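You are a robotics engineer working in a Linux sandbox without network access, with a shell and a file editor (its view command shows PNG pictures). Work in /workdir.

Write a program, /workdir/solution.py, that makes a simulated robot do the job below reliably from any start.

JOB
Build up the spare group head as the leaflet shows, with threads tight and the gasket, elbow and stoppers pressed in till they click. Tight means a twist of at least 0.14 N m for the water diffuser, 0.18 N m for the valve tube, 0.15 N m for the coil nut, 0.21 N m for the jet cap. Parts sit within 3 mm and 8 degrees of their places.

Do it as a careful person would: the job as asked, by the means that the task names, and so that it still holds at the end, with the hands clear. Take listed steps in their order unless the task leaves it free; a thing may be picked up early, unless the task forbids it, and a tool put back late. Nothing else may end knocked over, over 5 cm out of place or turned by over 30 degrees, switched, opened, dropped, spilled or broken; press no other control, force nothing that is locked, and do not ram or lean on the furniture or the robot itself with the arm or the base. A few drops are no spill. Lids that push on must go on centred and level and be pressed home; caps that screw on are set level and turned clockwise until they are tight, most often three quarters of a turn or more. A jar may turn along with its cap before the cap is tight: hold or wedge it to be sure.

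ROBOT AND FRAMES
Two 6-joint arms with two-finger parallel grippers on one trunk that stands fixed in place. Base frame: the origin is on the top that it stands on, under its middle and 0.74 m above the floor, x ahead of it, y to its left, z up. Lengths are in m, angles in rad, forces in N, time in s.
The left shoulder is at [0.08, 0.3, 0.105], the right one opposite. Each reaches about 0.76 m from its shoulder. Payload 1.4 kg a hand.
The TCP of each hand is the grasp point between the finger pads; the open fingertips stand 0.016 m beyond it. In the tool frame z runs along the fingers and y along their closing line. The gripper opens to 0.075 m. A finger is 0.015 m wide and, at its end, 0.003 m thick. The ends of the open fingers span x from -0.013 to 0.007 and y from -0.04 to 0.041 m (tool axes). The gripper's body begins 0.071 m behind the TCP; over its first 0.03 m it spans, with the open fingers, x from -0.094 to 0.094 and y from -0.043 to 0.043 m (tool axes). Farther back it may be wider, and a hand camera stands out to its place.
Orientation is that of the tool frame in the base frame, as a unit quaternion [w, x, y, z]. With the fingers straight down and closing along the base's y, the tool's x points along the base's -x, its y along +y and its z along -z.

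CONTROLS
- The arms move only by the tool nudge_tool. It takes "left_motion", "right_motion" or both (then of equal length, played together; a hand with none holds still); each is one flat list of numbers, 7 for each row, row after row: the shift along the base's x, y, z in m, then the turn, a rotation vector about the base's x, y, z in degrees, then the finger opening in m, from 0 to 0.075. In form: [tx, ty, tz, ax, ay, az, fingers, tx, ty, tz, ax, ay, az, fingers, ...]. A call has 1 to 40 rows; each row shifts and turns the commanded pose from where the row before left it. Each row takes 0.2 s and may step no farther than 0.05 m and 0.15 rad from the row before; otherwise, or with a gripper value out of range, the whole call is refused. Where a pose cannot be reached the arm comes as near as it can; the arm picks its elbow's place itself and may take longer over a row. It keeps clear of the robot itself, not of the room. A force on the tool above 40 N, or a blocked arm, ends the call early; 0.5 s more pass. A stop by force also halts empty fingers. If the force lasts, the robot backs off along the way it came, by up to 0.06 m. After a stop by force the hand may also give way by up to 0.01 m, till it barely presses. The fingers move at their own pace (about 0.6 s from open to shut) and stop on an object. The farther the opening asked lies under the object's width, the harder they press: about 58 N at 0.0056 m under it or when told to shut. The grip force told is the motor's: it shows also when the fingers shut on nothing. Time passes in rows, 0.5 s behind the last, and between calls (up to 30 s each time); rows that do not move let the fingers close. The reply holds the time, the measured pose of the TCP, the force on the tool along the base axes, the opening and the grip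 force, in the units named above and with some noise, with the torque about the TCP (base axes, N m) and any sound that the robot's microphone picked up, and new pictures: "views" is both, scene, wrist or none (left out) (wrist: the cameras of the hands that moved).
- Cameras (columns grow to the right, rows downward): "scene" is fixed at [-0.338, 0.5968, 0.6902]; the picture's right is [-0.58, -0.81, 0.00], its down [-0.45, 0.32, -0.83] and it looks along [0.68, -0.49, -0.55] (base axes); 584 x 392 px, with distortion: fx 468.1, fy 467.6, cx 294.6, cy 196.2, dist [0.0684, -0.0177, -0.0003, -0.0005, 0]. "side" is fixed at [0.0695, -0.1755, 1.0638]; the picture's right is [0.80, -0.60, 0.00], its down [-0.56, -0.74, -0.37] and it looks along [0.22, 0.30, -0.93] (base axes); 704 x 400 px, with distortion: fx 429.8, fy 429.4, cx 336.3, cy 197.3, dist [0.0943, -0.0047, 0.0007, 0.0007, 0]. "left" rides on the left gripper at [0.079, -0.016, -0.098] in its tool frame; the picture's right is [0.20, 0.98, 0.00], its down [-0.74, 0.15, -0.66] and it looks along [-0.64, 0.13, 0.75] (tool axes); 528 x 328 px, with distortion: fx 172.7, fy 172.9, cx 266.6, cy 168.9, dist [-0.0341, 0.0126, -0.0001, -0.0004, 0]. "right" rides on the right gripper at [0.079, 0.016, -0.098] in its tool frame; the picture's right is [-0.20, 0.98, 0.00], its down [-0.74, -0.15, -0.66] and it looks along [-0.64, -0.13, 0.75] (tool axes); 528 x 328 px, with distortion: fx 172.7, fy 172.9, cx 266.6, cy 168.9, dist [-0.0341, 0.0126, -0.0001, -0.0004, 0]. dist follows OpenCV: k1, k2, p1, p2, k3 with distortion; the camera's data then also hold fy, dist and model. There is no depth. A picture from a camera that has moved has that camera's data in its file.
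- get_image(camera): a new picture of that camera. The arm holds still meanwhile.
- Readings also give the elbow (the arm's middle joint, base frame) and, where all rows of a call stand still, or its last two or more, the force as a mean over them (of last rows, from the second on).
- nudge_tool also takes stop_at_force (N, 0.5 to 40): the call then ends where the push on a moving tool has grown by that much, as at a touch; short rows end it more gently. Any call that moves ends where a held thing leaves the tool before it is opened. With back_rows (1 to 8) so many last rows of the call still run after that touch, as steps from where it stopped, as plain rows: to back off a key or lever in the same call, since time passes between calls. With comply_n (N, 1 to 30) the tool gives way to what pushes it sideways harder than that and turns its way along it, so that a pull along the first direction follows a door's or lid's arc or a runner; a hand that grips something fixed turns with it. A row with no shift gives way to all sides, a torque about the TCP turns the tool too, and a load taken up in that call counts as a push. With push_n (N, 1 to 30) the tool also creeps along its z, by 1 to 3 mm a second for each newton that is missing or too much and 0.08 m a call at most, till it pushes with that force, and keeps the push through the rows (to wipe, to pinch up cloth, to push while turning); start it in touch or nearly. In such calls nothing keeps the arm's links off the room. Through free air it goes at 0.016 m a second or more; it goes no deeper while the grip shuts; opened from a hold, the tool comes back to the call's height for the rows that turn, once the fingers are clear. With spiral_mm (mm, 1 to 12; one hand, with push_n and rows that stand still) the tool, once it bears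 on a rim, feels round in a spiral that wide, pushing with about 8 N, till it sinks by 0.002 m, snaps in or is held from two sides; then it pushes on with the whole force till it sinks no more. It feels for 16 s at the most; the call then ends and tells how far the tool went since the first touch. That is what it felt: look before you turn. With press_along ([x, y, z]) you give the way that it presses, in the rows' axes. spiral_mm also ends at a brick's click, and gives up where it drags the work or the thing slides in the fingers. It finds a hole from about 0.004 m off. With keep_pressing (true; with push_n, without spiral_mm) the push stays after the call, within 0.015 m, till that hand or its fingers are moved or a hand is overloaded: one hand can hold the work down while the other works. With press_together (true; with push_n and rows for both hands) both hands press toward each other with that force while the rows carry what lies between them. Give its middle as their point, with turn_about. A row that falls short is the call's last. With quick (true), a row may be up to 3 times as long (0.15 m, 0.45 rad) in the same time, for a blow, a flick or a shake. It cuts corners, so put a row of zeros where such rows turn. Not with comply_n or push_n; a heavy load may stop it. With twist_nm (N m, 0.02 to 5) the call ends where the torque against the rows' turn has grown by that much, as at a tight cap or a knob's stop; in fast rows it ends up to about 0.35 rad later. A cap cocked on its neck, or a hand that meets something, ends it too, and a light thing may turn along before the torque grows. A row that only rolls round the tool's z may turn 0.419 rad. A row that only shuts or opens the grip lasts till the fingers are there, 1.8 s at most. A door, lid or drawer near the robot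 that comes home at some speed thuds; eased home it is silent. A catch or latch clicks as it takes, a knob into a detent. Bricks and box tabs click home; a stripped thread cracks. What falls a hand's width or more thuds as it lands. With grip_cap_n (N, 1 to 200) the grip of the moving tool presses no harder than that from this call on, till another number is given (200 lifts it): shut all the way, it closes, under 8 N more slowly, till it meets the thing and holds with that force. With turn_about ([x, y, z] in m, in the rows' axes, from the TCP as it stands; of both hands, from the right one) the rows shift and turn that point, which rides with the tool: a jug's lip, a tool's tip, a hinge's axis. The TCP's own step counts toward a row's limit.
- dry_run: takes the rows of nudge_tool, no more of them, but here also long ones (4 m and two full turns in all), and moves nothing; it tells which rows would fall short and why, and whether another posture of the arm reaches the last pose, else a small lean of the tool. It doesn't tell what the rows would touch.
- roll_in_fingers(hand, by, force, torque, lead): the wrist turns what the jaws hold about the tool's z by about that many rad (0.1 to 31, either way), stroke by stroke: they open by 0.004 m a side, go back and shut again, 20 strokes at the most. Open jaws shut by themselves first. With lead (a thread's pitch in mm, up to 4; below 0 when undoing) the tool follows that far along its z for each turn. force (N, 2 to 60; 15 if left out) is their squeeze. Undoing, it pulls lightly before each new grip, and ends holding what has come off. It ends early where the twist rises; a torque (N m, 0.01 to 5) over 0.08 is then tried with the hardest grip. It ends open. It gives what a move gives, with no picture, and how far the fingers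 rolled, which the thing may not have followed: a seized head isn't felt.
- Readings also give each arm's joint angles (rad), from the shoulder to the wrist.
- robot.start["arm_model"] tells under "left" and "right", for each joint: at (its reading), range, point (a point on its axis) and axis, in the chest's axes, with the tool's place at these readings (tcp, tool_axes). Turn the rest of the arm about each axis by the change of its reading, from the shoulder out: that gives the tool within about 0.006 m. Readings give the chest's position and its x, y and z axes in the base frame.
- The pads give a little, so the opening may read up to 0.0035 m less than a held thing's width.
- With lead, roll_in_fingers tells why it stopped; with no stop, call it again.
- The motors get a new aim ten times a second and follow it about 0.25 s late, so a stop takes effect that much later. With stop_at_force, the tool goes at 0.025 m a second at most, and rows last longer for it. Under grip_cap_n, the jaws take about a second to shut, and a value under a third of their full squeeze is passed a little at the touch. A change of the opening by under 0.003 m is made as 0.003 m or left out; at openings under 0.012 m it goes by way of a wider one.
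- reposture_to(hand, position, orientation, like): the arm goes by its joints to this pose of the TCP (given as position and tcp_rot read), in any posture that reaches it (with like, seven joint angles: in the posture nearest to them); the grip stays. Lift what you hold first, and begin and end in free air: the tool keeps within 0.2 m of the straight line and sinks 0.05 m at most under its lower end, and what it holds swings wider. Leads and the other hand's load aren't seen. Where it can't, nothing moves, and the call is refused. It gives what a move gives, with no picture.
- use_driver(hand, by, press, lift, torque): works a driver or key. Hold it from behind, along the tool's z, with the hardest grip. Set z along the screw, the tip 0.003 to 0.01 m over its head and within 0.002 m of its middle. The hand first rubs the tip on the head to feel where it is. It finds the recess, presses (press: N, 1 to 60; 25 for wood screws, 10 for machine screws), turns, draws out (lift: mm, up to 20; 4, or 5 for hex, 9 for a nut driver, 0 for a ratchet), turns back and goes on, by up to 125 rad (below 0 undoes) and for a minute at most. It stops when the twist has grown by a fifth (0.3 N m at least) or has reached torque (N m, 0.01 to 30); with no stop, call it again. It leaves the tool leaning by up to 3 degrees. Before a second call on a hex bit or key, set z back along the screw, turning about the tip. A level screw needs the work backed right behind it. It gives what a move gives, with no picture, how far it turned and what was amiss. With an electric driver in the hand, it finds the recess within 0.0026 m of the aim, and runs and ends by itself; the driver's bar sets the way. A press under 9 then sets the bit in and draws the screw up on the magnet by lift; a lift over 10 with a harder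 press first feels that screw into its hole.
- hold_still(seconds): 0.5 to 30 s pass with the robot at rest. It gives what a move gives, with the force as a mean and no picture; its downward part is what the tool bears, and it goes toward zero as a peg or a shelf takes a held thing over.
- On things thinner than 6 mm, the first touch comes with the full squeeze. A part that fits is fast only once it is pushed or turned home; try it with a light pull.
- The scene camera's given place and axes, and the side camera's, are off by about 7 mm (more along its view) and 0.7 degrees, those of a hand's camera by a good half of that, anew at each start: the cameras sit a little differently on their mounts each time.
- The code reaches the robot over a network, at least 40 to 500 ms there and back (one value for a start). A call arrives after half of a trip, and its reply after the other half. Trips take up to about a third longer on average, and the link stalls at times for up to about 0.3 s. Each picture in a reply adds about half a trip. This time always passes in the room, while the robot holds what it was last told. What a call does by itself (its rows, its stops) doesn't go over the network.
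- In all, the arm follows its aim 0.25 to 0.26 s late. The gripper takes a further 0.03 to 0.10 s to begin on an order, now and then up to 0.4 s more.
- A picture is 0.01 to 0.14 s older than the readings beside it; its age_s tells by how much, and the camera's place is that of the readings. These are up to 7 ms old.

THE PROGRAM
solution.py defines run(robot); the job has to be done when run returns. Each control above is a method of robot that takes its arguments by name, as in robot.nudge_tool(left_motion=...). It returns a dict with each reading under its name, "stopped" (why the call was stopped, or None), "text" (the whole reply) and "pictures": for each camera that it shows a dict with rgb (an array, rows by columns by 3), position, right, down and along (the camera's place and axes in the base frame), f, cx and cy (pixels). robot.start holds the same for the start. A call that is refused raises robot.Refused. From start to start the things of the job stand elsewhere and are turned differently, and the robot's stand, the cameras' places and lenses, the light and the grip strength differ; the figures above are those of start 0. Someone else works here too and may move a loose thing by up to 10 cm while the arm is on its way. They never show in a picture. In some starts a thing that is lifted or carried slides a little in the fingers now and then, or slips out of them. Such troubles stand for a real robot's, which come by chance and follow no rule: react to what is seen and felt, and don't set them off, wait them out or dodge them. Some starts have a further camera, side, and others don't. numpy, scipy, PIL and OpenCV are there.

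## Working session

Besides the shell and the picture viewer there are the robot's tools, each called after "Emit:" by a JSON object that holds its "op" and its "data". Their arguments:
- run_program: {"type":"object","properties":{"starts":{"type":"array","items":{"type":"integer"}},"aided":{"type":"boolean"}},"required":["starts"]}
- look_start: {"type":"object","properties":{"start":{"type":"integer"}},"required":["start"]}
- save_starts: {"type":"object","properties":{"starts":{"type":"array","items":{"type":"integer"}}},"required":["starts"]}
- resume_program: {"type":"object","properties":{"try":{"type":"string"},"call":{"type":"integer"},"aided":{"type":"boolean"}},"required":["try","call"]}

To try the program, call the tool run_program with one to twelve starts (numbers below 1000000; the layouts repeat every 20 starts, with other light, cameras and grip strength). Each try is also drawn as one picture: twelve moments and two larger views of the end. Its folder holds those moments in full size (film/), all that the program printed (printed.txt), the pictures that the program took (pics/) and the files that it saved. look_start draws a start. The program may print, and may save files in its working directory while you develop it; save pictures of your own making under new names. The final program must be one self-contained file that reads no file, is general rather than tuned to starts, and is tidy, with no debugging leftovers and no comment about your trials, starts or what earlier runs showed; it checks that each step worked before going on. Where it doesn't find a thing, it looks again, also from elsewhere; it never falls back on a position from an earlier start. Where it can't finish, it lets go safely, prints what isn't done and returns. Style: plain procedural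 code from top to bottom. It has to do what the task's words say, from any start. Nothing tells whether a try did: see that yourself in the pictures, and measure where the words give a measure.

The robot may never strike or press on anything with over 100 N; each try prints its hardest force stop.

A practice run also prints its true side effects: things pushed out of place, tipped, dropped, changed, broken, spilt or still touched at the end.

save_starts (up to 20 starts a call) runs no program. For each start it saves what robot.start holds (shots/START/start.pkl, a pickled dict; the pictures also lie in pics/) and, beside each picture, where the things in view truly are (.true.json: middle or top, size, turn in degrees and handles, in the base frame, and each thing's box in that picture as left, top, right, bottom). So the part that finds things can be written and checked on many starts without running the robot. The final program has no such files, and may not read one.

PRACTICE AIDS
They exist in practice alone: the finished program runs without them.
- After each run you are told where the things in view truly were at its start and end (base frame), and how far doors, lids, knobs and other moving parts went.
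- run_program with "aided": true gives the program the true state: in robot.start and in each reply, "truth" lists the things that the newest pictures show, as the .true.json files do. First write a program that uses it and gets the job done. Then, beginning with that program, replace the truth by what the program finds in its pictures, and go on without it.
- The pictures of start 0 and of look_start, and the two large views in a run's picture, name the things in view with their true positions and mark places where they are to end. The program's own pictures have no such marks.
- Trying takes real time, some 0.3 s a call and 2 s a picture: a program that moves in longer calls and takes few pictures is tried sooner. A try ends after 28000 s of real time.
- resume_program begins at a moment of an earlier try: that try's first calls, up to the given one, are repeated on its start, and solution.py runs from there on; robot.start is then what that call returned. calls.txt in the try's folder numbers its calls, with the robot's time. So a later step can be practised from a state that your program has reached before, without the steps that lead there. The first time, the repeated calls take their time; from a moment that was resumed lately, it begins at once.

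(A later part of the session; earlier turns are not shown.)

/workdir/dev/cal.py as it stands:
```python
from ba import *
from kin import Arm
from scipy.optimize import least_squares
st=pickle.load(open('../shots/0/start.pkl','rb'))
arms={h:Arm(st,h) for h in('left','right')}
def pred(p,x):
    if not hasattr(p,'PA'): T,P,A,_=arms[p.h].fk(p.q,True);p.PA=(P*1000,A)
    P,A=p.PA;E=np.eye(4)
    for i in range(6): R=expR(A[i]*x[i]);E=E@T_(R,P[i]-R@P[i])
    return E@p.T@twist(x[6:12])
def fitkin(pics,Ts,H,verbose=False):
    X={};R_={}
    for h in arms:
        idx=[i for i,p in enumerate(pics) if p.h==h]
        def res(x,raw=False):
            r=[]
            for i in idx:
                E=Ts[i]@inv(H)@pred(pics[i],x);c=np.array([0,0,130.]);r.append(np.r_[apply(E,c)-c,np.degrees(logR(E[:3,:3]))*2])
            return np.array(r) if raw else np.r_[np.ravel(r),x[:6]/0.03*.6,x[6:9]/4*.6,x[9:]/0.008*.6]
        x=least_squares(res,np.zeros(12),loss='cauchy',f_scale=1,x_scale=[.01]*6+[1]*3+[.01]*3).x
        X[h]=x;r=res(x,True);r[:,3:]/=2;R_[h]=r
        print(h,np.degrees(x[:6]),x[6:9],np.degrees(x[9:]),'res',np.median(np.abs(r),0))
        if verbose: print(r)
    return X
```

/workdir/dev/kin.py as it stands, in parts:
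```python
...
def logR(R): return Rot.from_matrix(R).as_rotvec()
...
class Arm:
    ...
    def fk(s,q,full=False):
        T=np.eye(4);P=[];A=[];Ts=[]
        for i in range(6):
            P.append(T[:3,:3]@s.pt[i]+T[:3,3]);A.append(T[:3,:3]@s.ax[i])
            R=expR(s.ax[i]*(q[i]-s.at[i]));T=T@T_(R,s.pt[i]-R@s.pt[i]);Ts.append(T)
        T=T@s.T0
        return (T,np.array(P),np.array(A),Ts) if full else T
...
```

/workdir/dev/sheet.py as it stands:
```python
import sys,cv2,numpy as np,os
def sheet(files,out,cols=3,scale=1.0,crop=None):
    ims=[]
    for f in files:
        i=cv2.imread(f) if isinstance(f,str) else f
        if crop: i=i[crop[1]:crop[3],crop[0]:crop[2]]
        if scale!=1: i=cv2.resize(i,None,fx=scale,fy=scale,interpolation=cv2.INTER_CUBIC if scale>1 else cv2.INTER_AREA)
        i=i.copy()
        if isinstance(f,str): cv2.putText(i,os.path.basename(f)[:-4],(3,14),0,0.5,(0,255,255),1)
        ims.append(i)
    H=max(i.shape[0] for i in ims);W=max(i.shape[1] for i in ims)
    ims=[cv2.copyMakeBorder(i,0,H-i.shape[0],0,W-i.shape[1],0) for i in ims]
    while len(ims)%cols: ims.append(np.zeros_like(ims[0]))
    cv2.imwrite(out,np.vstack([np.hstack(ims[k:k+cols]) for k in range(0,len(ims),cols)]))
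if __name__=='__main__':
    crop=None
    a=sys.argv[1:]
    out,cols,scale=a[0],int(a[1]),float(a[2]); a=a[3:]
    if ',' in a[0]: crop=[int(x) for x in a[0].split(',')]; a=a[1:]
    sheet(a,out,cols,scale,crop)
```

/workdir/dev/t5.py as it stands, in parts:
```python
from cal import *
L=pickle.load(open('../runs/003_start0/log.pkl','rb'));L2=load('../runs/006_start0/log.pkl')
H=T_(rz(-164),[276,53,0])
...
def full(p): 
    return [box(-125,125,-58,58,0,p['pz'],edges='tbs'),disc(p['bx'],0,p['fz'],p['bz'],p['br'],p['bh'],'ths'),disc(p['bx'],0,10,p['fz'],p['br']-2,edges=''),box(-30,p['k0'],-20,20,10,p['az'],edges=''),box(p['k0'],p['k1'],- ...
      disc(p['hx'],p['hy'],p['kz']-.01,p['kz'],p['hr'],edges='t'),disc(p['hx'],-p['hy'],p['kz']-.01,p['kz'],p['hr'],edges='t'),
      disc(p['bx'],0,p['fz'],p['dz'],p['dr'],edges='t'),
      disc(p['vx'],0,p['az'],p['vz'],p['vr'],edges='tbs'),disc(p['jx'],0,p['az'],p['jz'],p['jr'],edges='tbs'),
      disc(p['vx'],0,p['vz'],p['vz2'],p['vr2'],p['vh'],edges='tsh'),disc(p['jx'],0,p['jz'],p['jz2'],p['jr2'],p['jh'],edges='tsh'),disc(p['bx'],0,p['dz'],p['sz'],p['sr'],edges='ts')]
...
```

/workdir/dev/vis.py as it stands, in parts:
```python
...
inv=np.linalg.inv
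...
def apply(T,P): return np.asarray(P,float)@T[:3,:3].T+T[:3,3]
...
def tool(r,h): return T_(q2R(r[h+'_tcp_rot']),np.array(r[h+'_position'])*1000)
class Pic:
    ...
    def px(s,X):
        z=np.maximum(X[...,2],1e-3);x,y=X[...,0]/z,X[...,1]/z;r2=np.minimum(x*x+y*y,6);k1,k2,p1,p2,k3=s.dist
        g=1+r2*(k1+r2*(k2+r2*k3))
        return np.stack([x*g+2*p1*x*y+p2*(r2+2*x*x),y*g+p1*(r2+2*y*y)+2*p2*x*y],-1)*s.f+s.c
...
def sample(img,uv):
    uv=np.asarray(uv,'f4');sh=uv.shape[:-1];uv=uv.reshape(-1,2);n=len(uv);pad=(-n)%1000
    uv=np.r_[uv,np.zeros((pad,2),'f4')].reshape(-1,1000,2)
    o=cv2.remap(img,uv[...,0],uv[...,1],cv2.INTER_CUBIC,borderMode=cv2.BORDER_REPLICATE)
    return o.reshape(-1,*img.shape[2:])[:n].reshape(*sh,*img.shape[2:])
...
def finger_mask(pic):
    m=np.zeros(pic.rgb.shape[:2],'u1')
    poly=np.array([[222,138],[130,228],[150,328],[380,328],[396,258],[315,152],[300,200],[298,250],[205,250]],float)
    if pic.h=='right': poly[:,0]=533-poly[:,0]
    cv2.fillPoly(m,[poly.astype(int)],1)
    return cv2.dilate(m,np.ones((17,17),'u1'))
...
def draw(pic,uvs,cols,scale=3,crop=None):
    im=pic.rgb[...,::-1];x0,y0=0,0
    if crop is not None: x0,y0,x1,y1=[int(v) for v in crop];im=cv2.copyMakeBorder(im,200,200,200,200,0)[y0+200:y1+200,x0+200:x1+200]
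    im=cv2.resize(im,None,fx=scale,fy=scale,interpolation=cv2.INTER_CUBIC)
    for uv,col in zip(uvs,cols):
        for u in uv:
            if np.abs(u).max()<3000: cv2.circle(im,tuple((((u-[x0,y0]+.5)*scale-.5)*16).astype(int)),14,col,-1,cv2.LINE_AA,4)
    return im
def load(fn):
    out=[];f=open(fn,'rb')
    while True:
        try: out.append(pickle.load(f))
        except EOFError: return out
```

View /tmp/a.png

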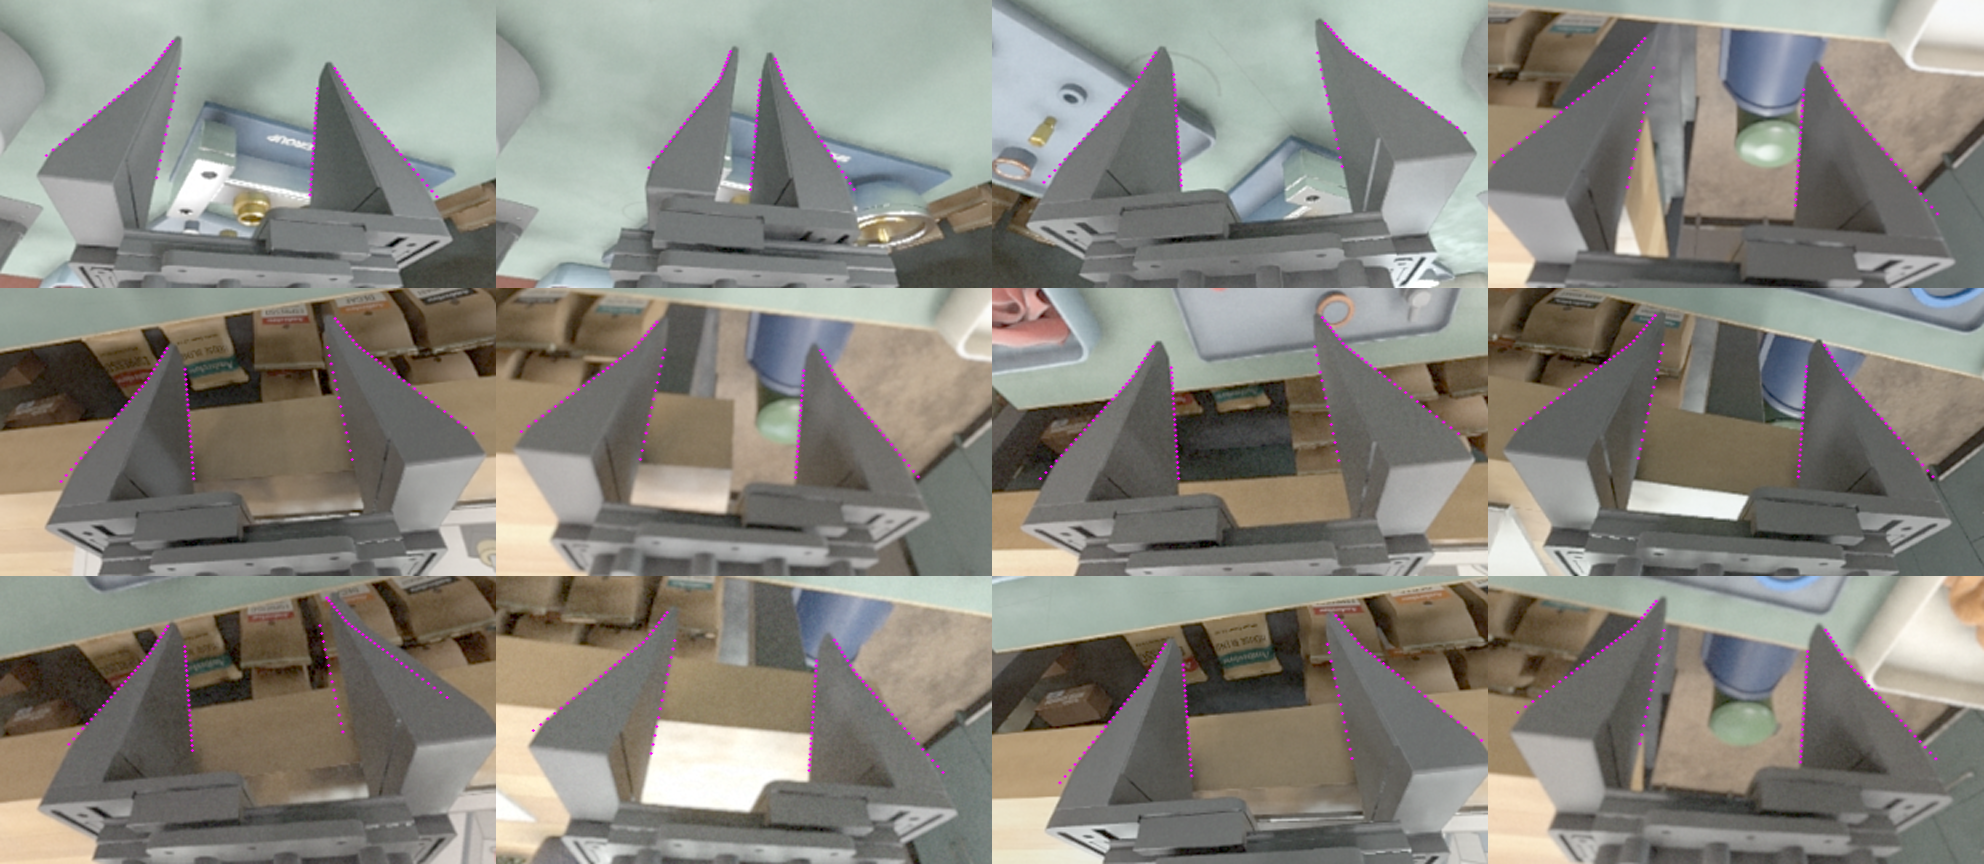

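```bash
cd /workdir; cat shots/0/pics/000_side.true.json | head -c 1500; echo; cat > dev/crops.py <<'E'
from cal import *
import json
par,X=pickle.load(open('ba3.pkl','rb'))
L=load('../runs/006_start0/log.pkl')
pics=[Pic(r,h) for tag,h,c,r in L if tag in('ltop','rtop','lside','rside')]
parts=dict(diff=(246,303,12,30),seal=(243,360,17,30),cup=(253,437,16,60),tube=(301,300,41,70),coil=(354,325,24,50),gask=(343,433,10,70),plun=(298,504,14,28),wash=(246,-117,16,26),nut=(301,-117,11,25),elb=(358,-117,17,30),ring=(356,-180,16,30),jet=(286,-180,17,24),strn=(315,-344,11,24),cap=(365,-236,19,34),stop=(272,-241,16,22))
ims=[]
for k,(x,y,z,s) in parts.items():
    c=[]
    for p in pics:
        T=pred(p,X[p.h]);Xc=apply(inv(T),[x,y,z]);u=p.px(Xc)
        if Xc[2]>20 and 15<u[0]<513 and 12<u[1]<320 and finger_mask(p)[int(u[1]),int(u[0])]==0:
            d=np.array([x,y,z])-T[:3,3];c.append((np.linalg.norm(d),-d[2]/np.linalg.norm(d),p,T))
    side=sorted([q for q in c if q[1]<.72],key=lambda q:q[0])[:2];top=sorted([q for q in c if q[1]>=.72],key=lambda q:q[0])
    for dist,el,p,T in (side+top)[:3]:
        f=(np.array([x,y,z])-T[:3,3])/dist;r=np.cross(f,[0,0,1]);r/=np.linalg.norm(r);dn=np.cross(f,r)
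        g=np.linspace(-.68*s,.68*s,215);G=np.array([x,y,z])+g[None,:,None]*r+g[:,None,None]*dn
        im=np.clip(sample(p.img,p.px(apply(inv(T),G))),0,255);im=(255*(im/255)**.7).astype('u1')[...,::-1].copy()
        cv2.putText(im,f'{k} {1.36*s:.0f}mm el{np.degrees(np.arcsin(el)):.0f}',(2,12),0,.45,(0,255,255),1);ims.append(im)
sheet(ims,'/tmp/a.png',9)
E
cd dev; python3 crops.py
```

```text
{"time_s": 0.0, "things": [{"name": "spare group head", "centre": [0.276, 0.053, 0.028], "size": [0.25, 0.116, 0.056], "yaw": -164.0, "tilt": 0, "foot_top_z": [0.0, 0.056], "box": [298, 196, 393, 299]}, {"name": "shower cup", "centre": [0.253, 0.437, 0.016], "size": [0.06, 0.06, 0.02], "yaw": -90.0, "tilt": 0, "foot_top_z": [0.006, 0.026], "box": [250, 134, 268, 153]}, {"name": "valve seal", "centre": [0.243, 0.36, 0.02], "size": [0.028, 0.028, 0.003], "yaw": -90.0, "tilt": 0, "foot_top_z": [0.018, 0.021], "box": [263, 158, 274, 167]}, {"name": "valve plunger", "centre": [0.298, 0.504, 0.014], "size": [0.011, 0.011, 0.028], "yaw": 43.0, "tilt": 0, "foot_top_z": [0.0, 0.028]}, {"name": "solenoid coil", "centre": [0.354, 0.325, 0.024], "size": [0.034, 0.046, 0.036], "yaw": -90.0, "tilt": 0, "foot_top_z": [0.006, 0.042], "box": [300, 137, 320, 159]}, {"name": "coil washer", "centre": [0.246, -0.117, 0.019], "size": [0.024, 0.024, 0.002], "yaw": -90.0, "tilt": 0, "foot_top_z": [0.018, 0.02], "box": [375, 301, 385, 312]}, {"name": "flow jet", "centre": [0.286, -0.18, 0.017], "size": [0.012, 0.012, 0.022], "yaw": 25.0, "tilt": 0, "foot_top_z": [0.006, 0.028], "box": [407, 316, 413, 322]}, {"name": "jet strainer", "centre": [0.315, -0.344, 0.011], "size": [0.016, 0.016, 0.022], "yaw": 28.0, "tilt": 0, "foot_top_z": [0.0, 0.022]}, {"name": "copper ring", "centre": [0.356, -0.18, 0.019], "size":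 [0.03, 0.03, 0.002], "yaw": -90.0, "tilt": 0, "foot_top_z": [0.018, 0.02], "box": [426, 29
```

View /tmp/a.png

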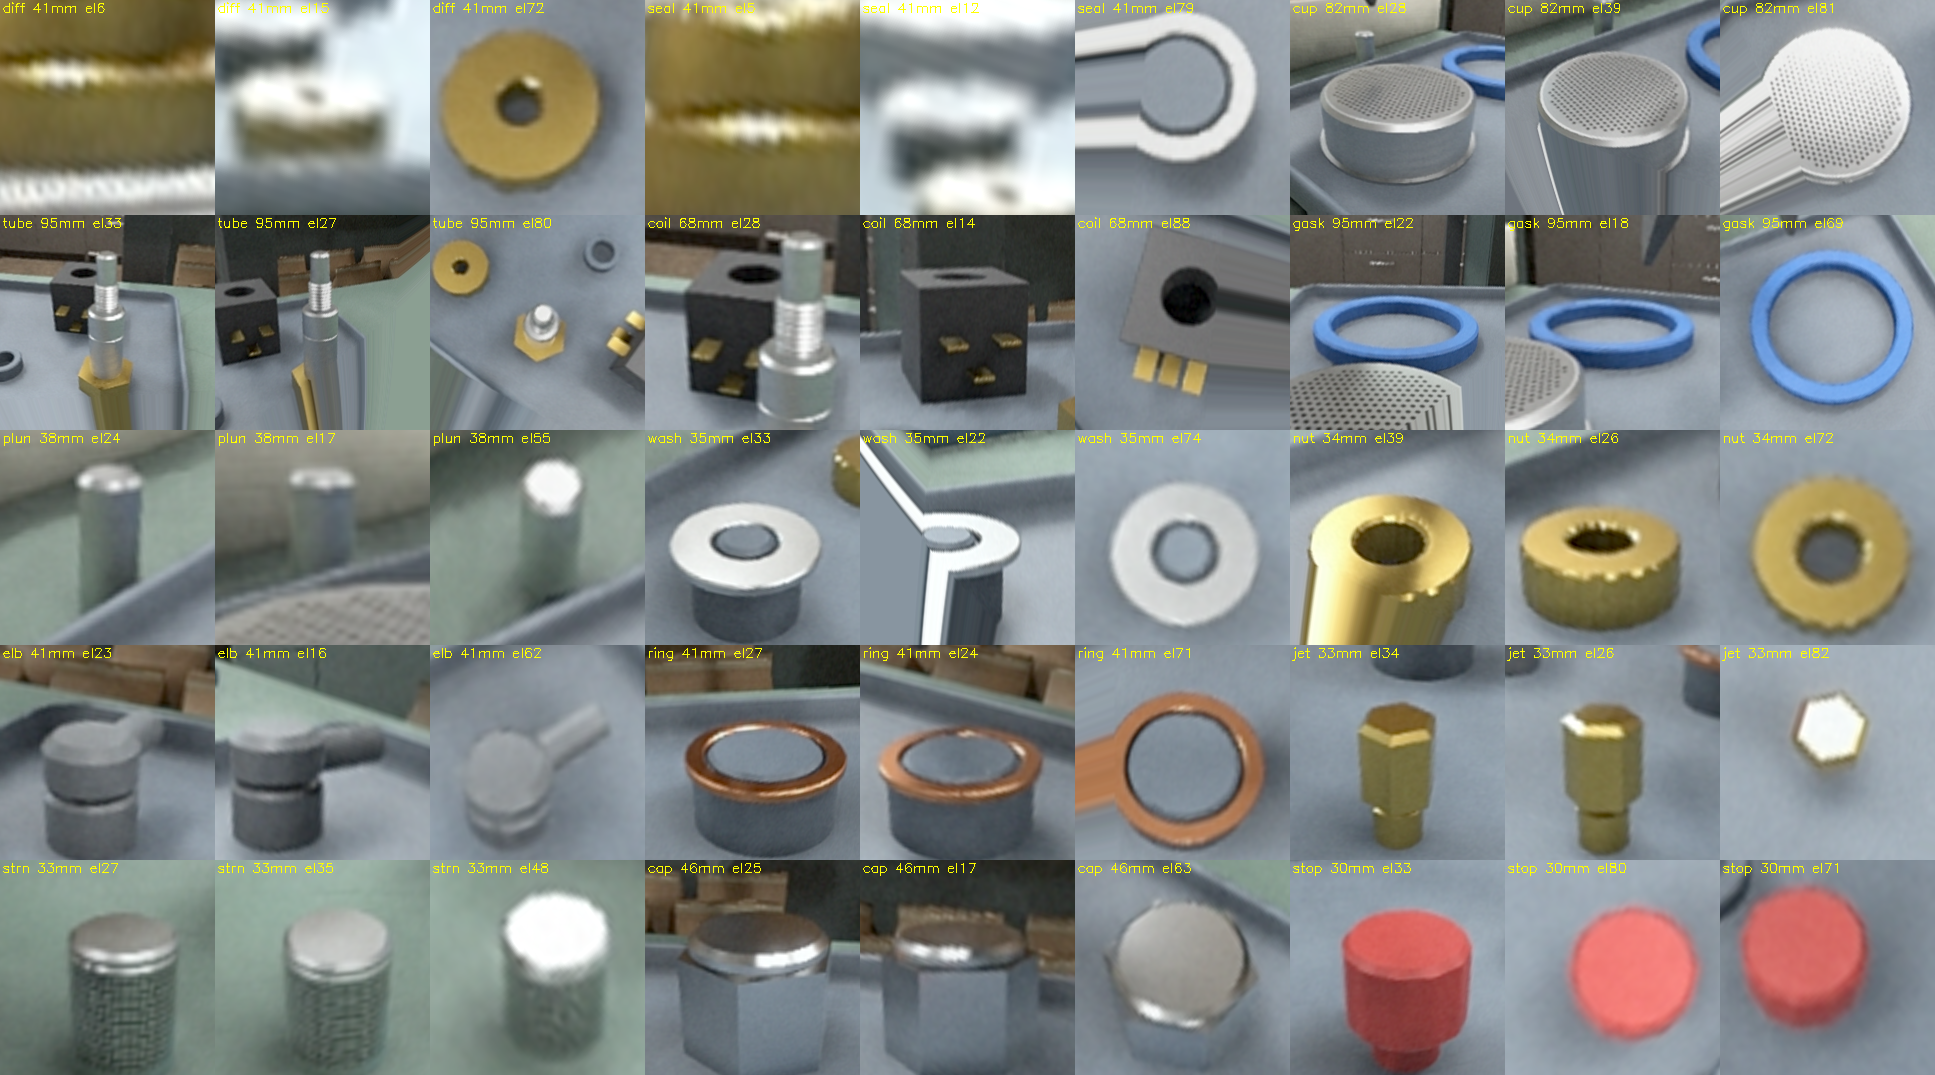

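```bash
cd /workdir/dev; cat > /tmp/t.py <<'E'
import sys;sys.path.insert(0,'/workdir/dev')
from cal import *
L=load('../runs/006_start0/log.pkl')
for tag,h,c,r in L[1:40:3]:
    if h in r['pictures']:
        p=Pic(r,h);M=inv(p.tool)@p.T;F=arms[h].fk(p.q);F[:3,3]*=1000;E=inv(F)@p.tool;E2=inv(F)@p.T
        print(h,M[:3,3],np.degrees(logR(M[:3,:3])),'| fk',p.tool[:3,3]-F[:3,3],np.degrees(logR(E[:3,:3])),E2[:3,3],np.degrees(logR(E2[:3,:3])))
r=L[1][3];print(r['text']);print({k:v for k,v in r['pictures']['left'].items() if k!='rgb'});print(list(r))
print(st['arm_model'])
E
python3 /tmp/t.py; cat ../runs/005_start0/solution.py | head -40
```

```text
left [ 78.49 -15.8  -97.5 ] [-34.32 -27.89  74.73] | fk [-0.1   0.32  0.14] [ 0.01 -0.08 -0.12] [ 78.69 -15.63 -97.54] [-34.39 -27.92  74.59]
left [ 78.46 -15.47 -97.51] [-34.34 -28.03  74.68] | fk [0.11 0.24 0.08] [-0.07  0.02 -0.01] [ 78.32 -15.35 -97.6 ] [-34.38 -27.96  74.7 ]
left [ 78.09 -16.41 -97.66] [-34.29 -27.91  74.6 ] | fk [-0.08  0.17  0.18] [-0.11 -0.09  0.05] [ 78.09 -16.44 -97.69] [-34.43 -27.94  74.67]
left [ 78.47 -15.74 -97.6 ] [-34.36 -27.92  74.76] | fk [ 0.22  0.09 -0.34] [ 0.   -0.03 -0.01] [ 78.59 -15.72 -97.15] [-34.38 -27.94  74.74]
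left [ 78.87 -16.06 -97.48] [-34.38 -27.98  74.65] | fk [0.13 0.24 0.33] [-0.05  0.07  0.05] [ 78.45 -15.84 -97.7 ] [-34.37 -27.92  74.73]
left [ 78.87 -15.78 -97.87] [-34.36 -28.04  74.7 ] | fk [0.33 0.22 0.64] [-0.13  0.   -0.03] [ 78.36 -15.65 -98.24] [-34.47 -27.95  74.72]
right [ 78.5   16.49 -98.27] [-29.48 -36.18  96.83] | fk [-0.27 -0.35 -0.37] [0.03 0.07 0.  ] [ 78.65  16.19 -97.99] [-29.39 -36.15  96.83]
right [ 78.65  16.23 -98.01] [-29.51 -36.25  96.82] | fk [-0.21  0.26  0.45] [-0.   -0.06  0.06] [ 78.47  16.53 -98.37] [-29.55 -36.32  96.87]
right [ 78.88  16.45 -97.83] [-29.46 -36.3   96.84] | fk [ 0.09 -0.17 -0.23] [-0.02  0.04  0.  ] [ 78.62  16.48 -97.66] [-29.43 -36.25  96.86]
right [ 78.89  16.46 -98.07] [-29.48 -36.27  96.84] | fk [ 0.14  0.44 -0.04] [-0.11  0.02 -0.07] [ 78.8   16.62 -98.  ] [-29.56 -36.14  96.82]
right [ 78.31  16.43 -98.16] [-29.59 -36.19  96.85] | fk [0.07 0.24 0.16] [ 0.08 -0.07  0.  ] [ 78.17  16.71 -98.01] [-29.59 -36.31  96.81]
clock: 2.6
left_position: [0.2811, 0.3009, 0.1095]
left_tcp_rot: [-0.003, 0.0, 1.0, -0.001]
left_wrist_force: [0.1, 0.3, -0.2]
left_wrist_torque: [0.0, -0.01, 0.02]
left_width: 0.075
left_grasp_force: 0.0
left_joint angles: [-0.003, -0.017, 0.0, 1.906, 1.26, 1.569, -0.005]
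left_elbow: [0.0749, 0.3, 0.3689]
right_position: [0.3977, -0.2977, 0.1293]
right_tcp_rot: [-0.004, 0.0, 1.0, 0.004]
right_wrist_force: [-0.9, -0.1, 1.1]
right_wrist_torque: [0.0, 0.01, 0.01]
right_width: 0.075
right_grasp_force: 0.1
right_joint angles: [0.002, 0.442, 0.0, 1.269, 1.44, 1.562, 0.002]
right_elbow: [0.1928, -0.2999, 0.3438]
left joints allow a turn about the tool's z of: [2.094, -2.094]
chest position: [-0.0001, 0.0002, 0.1051]
chest axes: [[1.0, 0.0, 0.0], [0.0, 1.0, 0.0], [0.0, 0.0, 1.0]]
{'position': array([0.2 , 0.29, 0.21]), 'right': array([-0.2 ,  0.98, -0.  ]), 'down': array([0.74, 0.15, 0.65]), 'along': array([ 0.64,  0.13, -0.76]), 'f': 172.7, 'cx': 266.6, 'cy': 168.9, 'fy': 172.9, 'dist': array([-0.03,  0.01, -0.  , -0.  ,  0.  ]), 'model': 'radial', 'age_s': 0.03}
['stopped', 'text', 'clock', 'left_position', 'left_tcp_rot', 'left_wrist_force', 'left_wrist_torque', 'left_width', 'left_grasp_force', 'left_joint angles', 'left_elbow', 'right_position', 'right_tcp_rot', 'right_wrist_force', 'right_wrist_torque', 'right_width', 'right_grasp_force', 'right_joint angles', 'right_elbow', 'chest position', 'chest axes', 'pictures', 'arm_model', "left joints allow a turn about the tool's z of"]
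{'left': {'at': [0.0075, 0.4407, 0.0, 1.27165, 1.43937, 1.57184, 0.0075], 'range': [[-2.58309, 3.01942], [-1.53589, 2.05949], [0.0, 0.0], [0.03491, 3.05433], [-1.53589, 1.53589], [0.03491, 3.10669], [-2.05949, 2.05949]], 'point': [[0.06, 0.3, -0.0409], [0.08, 0.2998, 0.0], [0.08, 0.2998, 0.0], [0.1926, 0.299, 0.2388], [0.4436, 0.2971, 0.2636], [0.4824, 0.2968, 0.1892], [0.4425, 0.2971, 0.1543]], 'axis': [[0.0, 0.0, -1.0], [0.0076, 1.0, 0.0], [0.0, 0.0, 0.0], [0.0076, 1.0, 0.0], [0.0076, 1.0, 0.0], [0.9999, -0.0076, -0.0101], [0.0101, -0.0011, 0.9999]], 'slides': [False, False, False, False, False, False, False], 'tcp': [0.3972, 0.2973, 0.0238], 'tool_axes': [[-1.0, 0.0001, 0.0101], [0.0001, 1.0, 0.0011], [-0.0101, 0.0011, -0.9999]]}, 'right': {'at': [0.00244, 0.44087, 0.0, 1.26798, 1.44025, 1.56277, 0.00262], 'range': [[-2.58309, 3.01942], [-1.53589, 2.05949], [0.0, 0.0], [0.03491, 3.05433], [-1.53589, 1.53589], [0.03491, 3.10669], [-2.05949, 2.05949]], 'point': [[0.06, -0.3, -0.0409], [0.08, -0.2999, 0.0], [0.08, -0.2999, 0.0], [0.1927, -0.2996, 0.2388], [0.4436, -0.299, 0.2645], [0.4825, -0.2989, 0.1902], [0.4428, -0.2988, 0.1552]], 'axis': [[0.0, 0.0, 1.0], [-0.0025, 1.0, 0.0], [0.0, 0.0, 0.0], [-0.0025, 1.0, 0.0], [-0.0025, 1.0, 0.0], [-1.0, -0.0025, 0.0076], [-0.0076, 0.0079, -0.9999]], 'slides': [False, False, False, False, False, False, False], 'tcp': [0.3978, -0.2977, 0.0245], 'tool_axes': [[-1.0, 0.0001, 0.0076], [0.0002, 1.0, 0.0079], [-0.0076, 0.0079, -0.9999]]}}
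import sys; sys.path.insert(0,'/workdir/dev')
from devlib import *
def run(robot):
    d=Dev(robot)
    def view(h,cam,az,pitch,tag,**k):
        R=rz(az)@ry(-pitch)@DOWN
        p=np.array(cam)-R@[0.079,0,-0.098]
        return d.go(h,p,R,views='wrist',hold=1,tag=tag,quiet=True,**k)
    h='left'
    d.go(h,[0.3,0.3,0.14],DOWN,quiet=True)
    for p,az in(([0.28,0.3,0.11],0),([0.3,0.36,0.1],0),([0.3,0.43,0.06],0),([0.33,0.43,0.06],0),([0.3,0.47,0.06],90),([0.33,0.41,0.11],90),([0.3,0.36,0.11],90),([0.3,0.27,0.11],-70),([0.26,0.27,0.06],-70)):
        d.go(h,p,rz(az)@DOWN,views='wrist',hold=1,tag='ltop',quiet=True)
    d.go(h,[0.27,0.3,0.13],DOWN,quiet=True)
    view(h,[0.19,0.3,0.13],0,45,'lside')
    view(h,[0.21,0.3,0.11],0,45,'lside')
    view(h,[0.19,0.37,0.11],15,45,'lside')
    view(h,[0.18,0.39,0.07],25,45,'lside')
    view(h,[0.20,0.45,0.07],35,45,'lside')
    view(h,[0.19,0.3,0.15],0,45,'lside')
    view(h,[0.2,0.17,0.13],-45,45,'hside')
    view(h,[0.2,0.13,0.085],-50,45,'hside')
    view(h,[0.28,0.16,0.085],-45,45,'hside')
    view(h,[0.16,0.11,0.085],-60,45,'hside')
    d.go(h,[0.25,0.2,0.14],DOWN,quiet=True)
    h='right'
    d.go(h,[0.3,-0.3,0.14],DOWN,quiet=True)
    for p,az in(([0.29,-0.3,0.06],0),([0.29,-0.22,0.06],0),([0.28,-0.14,0.06],0),([0.33,-0.15,0.06],0),([0.33,-0.24,0.06],0),([0.33,-0.2,0.06],90),([0.33,-0.1,0.07],90),([0.27,-0.12,0.06],90),([0.3,-0.25,0.06],-80)):
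        d.go(h,p,rz(az)@DOWN,views='wrist',hold=1,tag='rtop',quiet=True)
    d.go(h,[0.28,-0.3,0.1],DOWN,quiet=True)
    view(h,[0.22,-0.3,0.09],0,45,'rside')
    view(h,[0.23,-0.31,0.06],0,45,'rside')
    view(h,[0.21,-0.24,0.06],20,45,'rside')
    view(h,[0.23,-0.2,0.06],25,45,'rside')
    view(h,[0.2,-0.17,0.06],40,45,'rside')
    view(h,[0.28,-0.18,0.06],40,45,'rside')
    view(h,[0.29,-0.26,0.06],35,45,'rside')
    view(h,[0.21,-0.16,0.13],70,50,'rside')
    for az,w in((0,0.075),(0,0.02),(-45,0.075),(-90,0.075),(-90,0.02),(-135,0.075)):
        d.go('left',[0.25,0.08,0.095],rz(az)@DOWN,w=w,quiet=True,hold=3)
        r=robot.get_image(camera='right');d.note('grip','right',r)
```

```bash
cd /workdir/dev; cat > /tmp/t.py <<'E'
import sys;sys.path.insert(0,'/workdir/dev')
import json,glob,numpy as np,pickle,cv2
from vis import *
from sheet import sheet
names={'spare group head':'head','valve plunger':'pl','flow jet':'jet','jet strainer':'st','jet cap':'cap','red stopper':'red','water diffuser':'dif','solenoid coil':'coil','drain elbow':'elb','coil washer':'wa','blue gasket':'gas','shower cup':'cup'}
for s in range(20):
    T={}
    for f in glob.glob(f'../shots/{s}/pics/*.true.json'):
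        for t in json.load(open(f))['things']: T[t['name']]=t
    print(s,' '.join(f"{v}({T[k]['centre'][0]*1000:.0f},{T[k]['centre'][1]*1000:.0f}"+(f",{T[k]['yaw']:.0f}" if v in('head','coil') else '')+')' for k,v in names.items() if k in T))
ims=[]
for s in (0,2,5,6,9,13):
    st=pickle.load(open(f'../shots/{s}/start.pkl','rb'));p=Pic(st,'scene')
    y=np.linspace(-600,600,60);ls=[np.c_[0*y+x,y,0*y+z] for x,z in((410,0),(445,165))]
    ims.append(draw(p,[p.px(apply(inv(p.T),l)) for l in ls],[(0,0,255),(255,0,255)],1))
sheet(ims,'/tmp/a.png',3)
E
python3 /tmp/t.py
```

```text
0 head(276,53,-164) pl(298,504) jet(286,-180) st(315,-344) cap(365,-236) red(272,-241) dif(246,303) coil(354,325,-90) elb(358,-117) wa(246,-117) gas(343,433) cup(253,437)
1 head(255,-44,-27) pl(314,407) jet(336,-378) st(262,-445) cap(307,-320) red(233,-315) dif(246,203) coil(354,225,-90) elb(358,-217) wa(246,-217) gas(343,333) cup(253,337)
2 head(297,43,75) pl(351,321) jet(285,-271) st(301,-230) cap(245,-339) red(238,-254) dif(245,241) coil(352,269,-87) elb(358,-167) wa(246,-167) gas(335,376) cup(244,375)
3 head(241,18,163) pl(313,454) jet(343,-391) st(313,-296) cap(269,-265) red(249,-335) dif(246,253) coil(354,275,-90) elb(358,-167) wa(246,-167) gas(343,383) cup(253,387)
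4 head(275,87,16) pl(284,383) jet(306,-270) st(234,-245) cap(353,-203) red(312,-224) dif(246,353) coil(354,375,-90) elb(358,-67) wa(246,-67) gas(348,465) cup(253,487)
5 head(222,-11,14) pl(251,257) jet(291,-390) st(206,-446) cap(240,-336) red(304,-336) dif(196,203) coil(304,225,-90) elb(308,-217) wa(196,-217) gas(293,333) cup(203,337)
6 head(239,19,15) pl(262,268) jet(196,-417) st(230,-446) cap(258,-296) red(308,-436) dif(196,203) coil(304,225,-90) elb(308,-217) wa(196,-217) gas(293,333) cup(203,337)
7 head(261,23,-113) pl(340,312) jet(293,-271) st(328,-342) cap(353,-303) red(259,-241) dif(246,253) coil(354,275,-90) elb(358,-167) wa(246,-167) gas(343,383) cup(253,387)
8 head(328,155,-67) pl(278,547) jet(257,-182) st(292,-169) cap(353,-203) red(274,-271) dif(246,353) coil(354,375,-90) elb(358,-67) wa(246,-67) gas(343,483) cup(253,487)
9 head(277,125,24) pl(322,558) jet(232,-190) st(264,-184) cap(282,-125) red(235,-224) dif(246,353) coil(354,375,-90) elb(358,-67) wa(246,-67) gas(343,483) cup(253,487)
10 head(257,20,40) pl(284,330) jet(323,-382) st(294,-304) cap(234,-321) red(285,-398) dif(248,249) coil(355,276,-88) elb(358,-167) wa(246,-167) gas(339,383) cup(249,383)
11 head(218,142,-6) pl(357,369) jet(285,-232) st(237,-343) cap(318,-341) red(266,-179) dif(246,303) coil(354,325,-90) elb(358,-117) wa(246,-117) gas(343,433) cup(253,437)
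12 head(282,146,-51) pl(301,399) jet(294,-285) st(244,-151) cap(365,-206) red(353,-296) dif(245,346) coil(354,367,-91) elb(358,-67) wa(246,-67) gas(344,475) cup(241,482)
13 head(237,14,-174) pl(276,332) jet(242,-322) st(358,-305) cap(366,-396) red(287,-345) dif(245,244) coil(351,274,-86) elb(358,-167) wa(246,-167) gas(344,394) cup(242,378)
14 head(247,61,-173) pl(282,325) jet(299,-278) st(353,-273) cap(299,-391) red(368,-347) dif(246,253) coil(354,275,-90) elb(358,-167) wa(246,-167) gas(343,383) cup(253,387)
15 head(233,50,47) pl(301,307) jet(307,-244) st(312,-314) cap(353,-303) red(347,-390) dif(246,253) coil(354,275,-90) elb(358,-167) wa(246,-167) gas(343,383) cup(253,387)
16 head(243,49,141) pl(300,284) jet(362,-385) st(266,-311) cap(322,-394) red(263,-390) dif(246,253) coil(354,275,-90) elb(358,-167) wa(246,-167) gas(349,400) cup(250,407)
17 head(225,-5,0) pl(352,217) jet(321,-410) st(278,-359) cap(352,-483) red(281,-490) dif(246,153) coil(354,175,-90) elb(358,-267) wa(246,-267) gas(343,283) cup(253,287)
18 head(257,17,-152) pl(301,307) jet(257,-343) st(348,-390) cap(261,-393) red(244,-246) dif(246,253) coil(354,275,-90) elb(358,-167) wa(246,-167) gas(343,383) cup(253,387)
19 head(223,86,149) pl(261,501) jet(232,-277) st(287,-218) cap(282,-345) red(327,-294) dif(250,291) coil(356,319,-87) elb(358,-117) wa(246,-117) gas(340,426) cup(250,425)
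```

View /tmp/a.png

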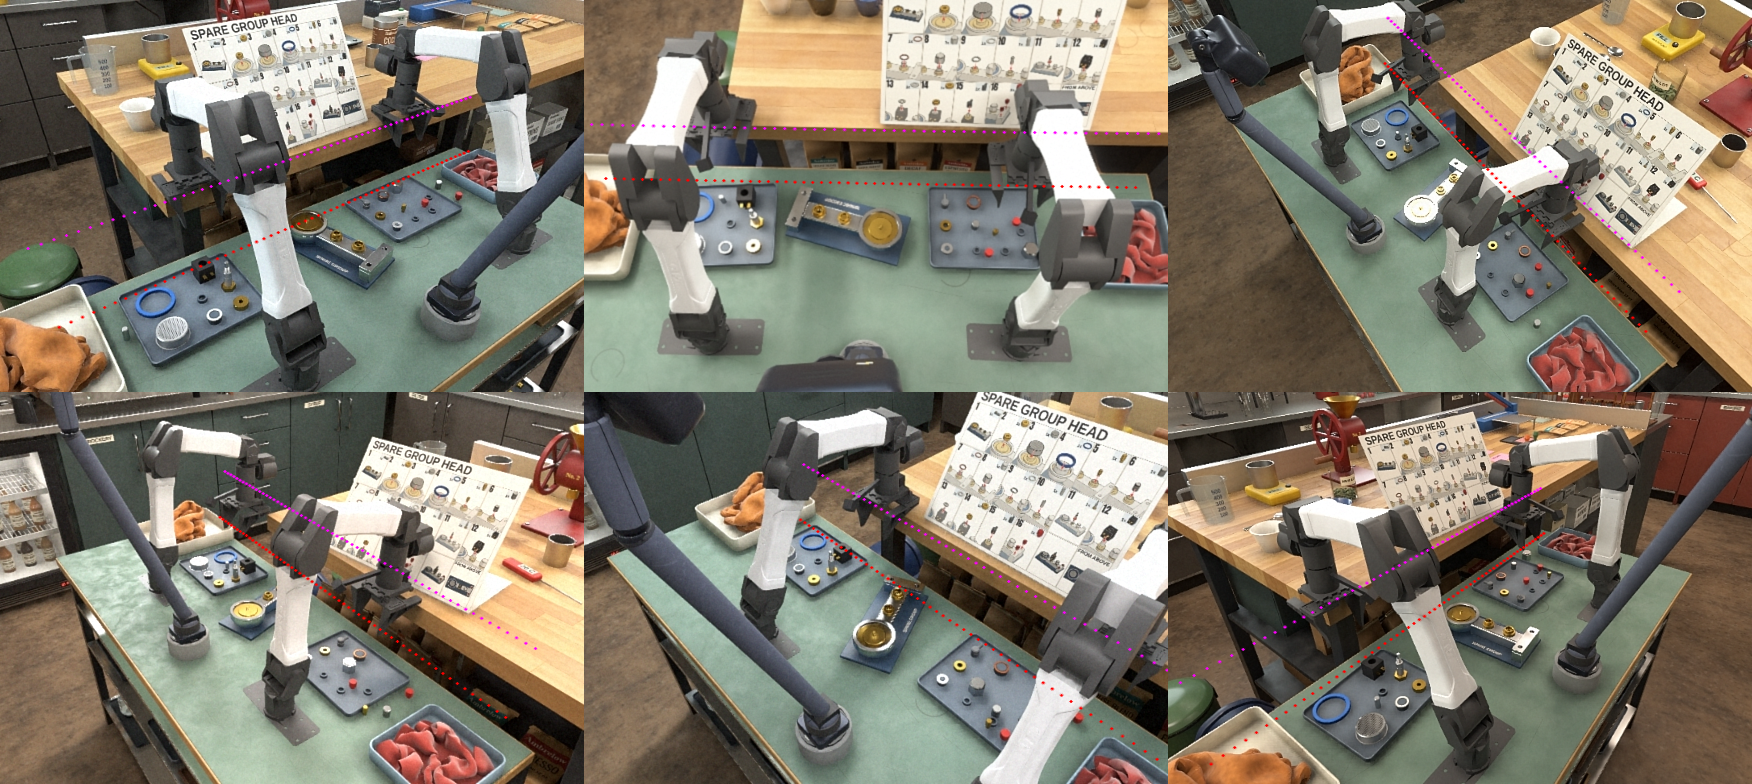

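```bash
mkdir -p /workdir/dev/src; cd /workdir/dev; cat > src/a_geometry.py <<'E'
"""Builds up the spare group head with two arms.

Lengths are in mm and angles in degrees, except in twists (mm, rad) and in the
calls to the robot. Poses are 4 x 4 matrices.
"""
import itertools
from types import SimpleNamespace

import cv2
import numpy as np
from numpy.linalg import inv, norm
from scipy.spatial.transform import Rotation

job = SimpleNamespace()


class Trouble(Exception):
    """A step did not work."""


# ---------------------------------------------------------------- geometry

def rotation(vector):
    return cv2.Rodrigues(np.array(vector, float))[0]


def frame(axes, place):
    pose = np.eye(4)
    pose[:3, :3], pose[:3, 3] = axes, place
    return pose


def at(x=0, y=0, z=0, yaw=0):
    return frame(rotation([0, 0, np.radians(yaw)]), [x, y, z])


def twist(six):
    return frame(rotation(six[3:]), six[:3])


def untwist(pose):
    return np.r_[pose[:3, 3], Rotation.from_matrix(pose[:3, :3]).as_rotvec()]


def carry_twist(pose):
    """The matrix that takes a twist in the pose's frame to the outer frame."""
    axes = pose[:3, :3]
    return np.block([[axes, np.cross(pose[:3, 3], axes.T).T], [np.zeros((3, 3)), axes]])


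def moved(pose, points):
    return np.asarray(points, float) @ pose[:3, :3].T + pose[:3, 3]


def wrap(angle, period=360):
    return (angle + period / 2) % period - period / 2


def bearing(vector):
    return np.degrees(np.arctan2(vector[1], vector[0]))


def yaw_of(pose):
    return bearing(pose[:2, 1]) - 90


def tilt_of(pose):
    return np.degrees(np.arccos(np.clip(pose[2, 2], -1, 1)))


def posture(place, heading, lean=0):
    """A tool pose: fingers down, camera looking along heading, tips leaning that way."""
    return at(*place, heading) @ twist([0, 0, 0, 0, np.radians(180 - lean), 0])


def spread(*sigmas):
    """The covariance of a twist, from standard deviations in mm and degrees."""
    return np.diag(np.r_[sigmas[:3], np.radians(sigmas[3:])] ** 2)


def grid(*axes):
    return np.array(list(itertools.product(*axes)), float)


# ---------------------------------------------------------------- solids
# A shape is a list of upright solids. "edges" names those that are looked for
# in pictures: top, bottom, sides and the rim of the hole.

def disc(radius, low, high, edges="tbs", hole=0, x=0, y=0):
    return SimpleNamespace(middle=np.array([x, y], float), radius=radius, corners=None,
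                           low=low, high=high, edges=edges, hole=hole)


def prism(corners, low, high, edges="tbs", hole=0):
    corners = np.array(corners, float)
    middle = corners.mean(0)
    return SimpleNamespace(middle=middle, radius=norm(corners - middle, axis=1).max(), corners=corners,
                           low=low, high=high, edges=edges, hole=hole)


def box(x0, x1, y0, y1, low, high, edges="tbs", hole=0):
    return prism([[x0, y0], [x1, y0], [x1, y1], [x0, y1]], low, high, edges, hole)


def hexagon(flats, low, high, edges="tbs"):
    angle = np.radians(30 + 60 * np.arange(6))
    return prism(flats / 3 ** 0.5 * np.c_[np.cos(angle), np.sin(angle)], low, high, edges)


def circle(middle, radius, z, step):
    """Points on a level circle, each with its direction along the circle."""
    angle = np.linspace(0, 2 * np.pi, max(8, round(2 * np.pi * radius / step)), endpoint=False)
    cos, sin = np.cos(angle), np.sin(angle)
    return np.c_[middle[0] + radius * cos, middle[1] + radius * sin, z + 0 * cos, -sin, cos, 0 * cos]


def line(start, end, step):
    start, span = np.array(start, float), np.subtract(end, start)
    count = max(1, round(norm(span) / step))
    share = (np.arange(count)[:, None] + 0.5) / count
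    return np.c_[start + share * span, np.tile(span / norm(span), (count, 1))]


def solid_edges(solid, eye, step):
    pieces, corners = [], solid.corners
    for letter, z in (("t", solid.high), ("b", solid.low)):
        if letter in solid.edges and corners is None:
            pieces.append(circle(solid.middle, solid.radius, z, step))
        elif letter in solid.edges:
            pieces += [line([*a, z], [*b, z], step) for a, b in zip(np.roll(corners, 1, 0), corners)]
    if "s" in solid.edges:
        if corners is None:
            away = eye[:2] - solid.middle
            angle = np.radians(bearing(away)) + np.array([1, -1]) * np.arccos(min(1, solid.radius / norm(away)))
            corners = solid.middle + solid.radius * np.c_[np.cos(angle), np.sin(angle)]
        pieces += [line([*corner, solid.low], [*corner, solid.high], step) for corner in corners]
    if "h" in solid.edges:
        pieces.append(circle(solid.middle, solid.hole, solid.high, step))
    return pieces


def round_span(start, rays, radius):
    square, lead = (rays ** 2).sum(1) + 1e-12, rays @ start
    room = lead ** 2 - square * (start @ start - radius ** 2)
    root = np.sqrt(np.maximum(room, 0))
    return np.where(room > 0, (-lead - root) / square, np.inf), np.where(room > 0, (root - lead) / square, -np.inf)


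def hidden(shape, eye, points, grow=-0.2):
    """Which of the points the shape hides from the eye."""
    rays = points - eye + 1e-9
    result = np.zeros(len(points), bool)
    for solid in shape:
        low, high = (solid.low - grow - eye[2]) / rays[:, 2], (solid.high + grow - eye[2]) / rays[:, 2]
        enter, leave = np.maximum(np.minimum(low, high), 0), np.maximum(low, high)
        if solid.corners is None:
            first, last = round_span(eye[:2] - solid.middle, rays[:, :2], solid.radius + grow)
        else:
            sides = solid.corners - np.roll(solid.corners, 1, 0)
            normals = np.c_[sides[:, 1], -sides[:, 0]] / norm(sides, axis=1)[:, None]
            speed = rays[:, :2] @ normals.T + 1e-12
            meet = (((solid.corners - eye[:2]) * normals).sum(1) + grow) / speed
            first, last = np.where(speed < 0, meet, -np.inf).max(1), np.where(speed > 0, meet, np.inf).min(1)
        enter, leave = np.maximum(enter, first), np.minimum(leave, last)
        if solid.hole:
            first, last = round_span(eye[:2] - solid.middle, rays[:, :2], solid.hole - grow)
            enter = np.where((first <= enter) & (enter < last), last, enter)
        result |= (enter < leave) & (enter < 1)
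    return result


E
python3 - <<'E'
from vis import *
from cal import *
par,X=pickle.load(open('ba3.pkl','rb'))
L=load('../runs/006_start0/log.pkl')
pics=[Pic(r,h) for tag,h,c,r in L if tag in('ltop','rtop')]
ims=[]
for i,(x0,y0) in((1,(200,250)),(6,(200,250)),(10,(200,-330)),(15,(200,-330))):
    p=pics[i];T=pred(p,X[p.h]);gx=np.arange(x0,x0+210,.5);gy=np.arange(y0,y0+260,.5)
    G=np.stack([*np.meshgrid(gx,gy),np.full((len(gy),len(gx)),12.)],-1)
    im=np.clip(sample(p.img,p.px(apply(inv(T),G))),0,255).astype('u1')[...,::-1].copy();im[::40,::4]=0;im[::4,::40]=0;ims.append(im)
sheet(ims,'/tmp/a.png',4)
E
```

```text
(no output)
```

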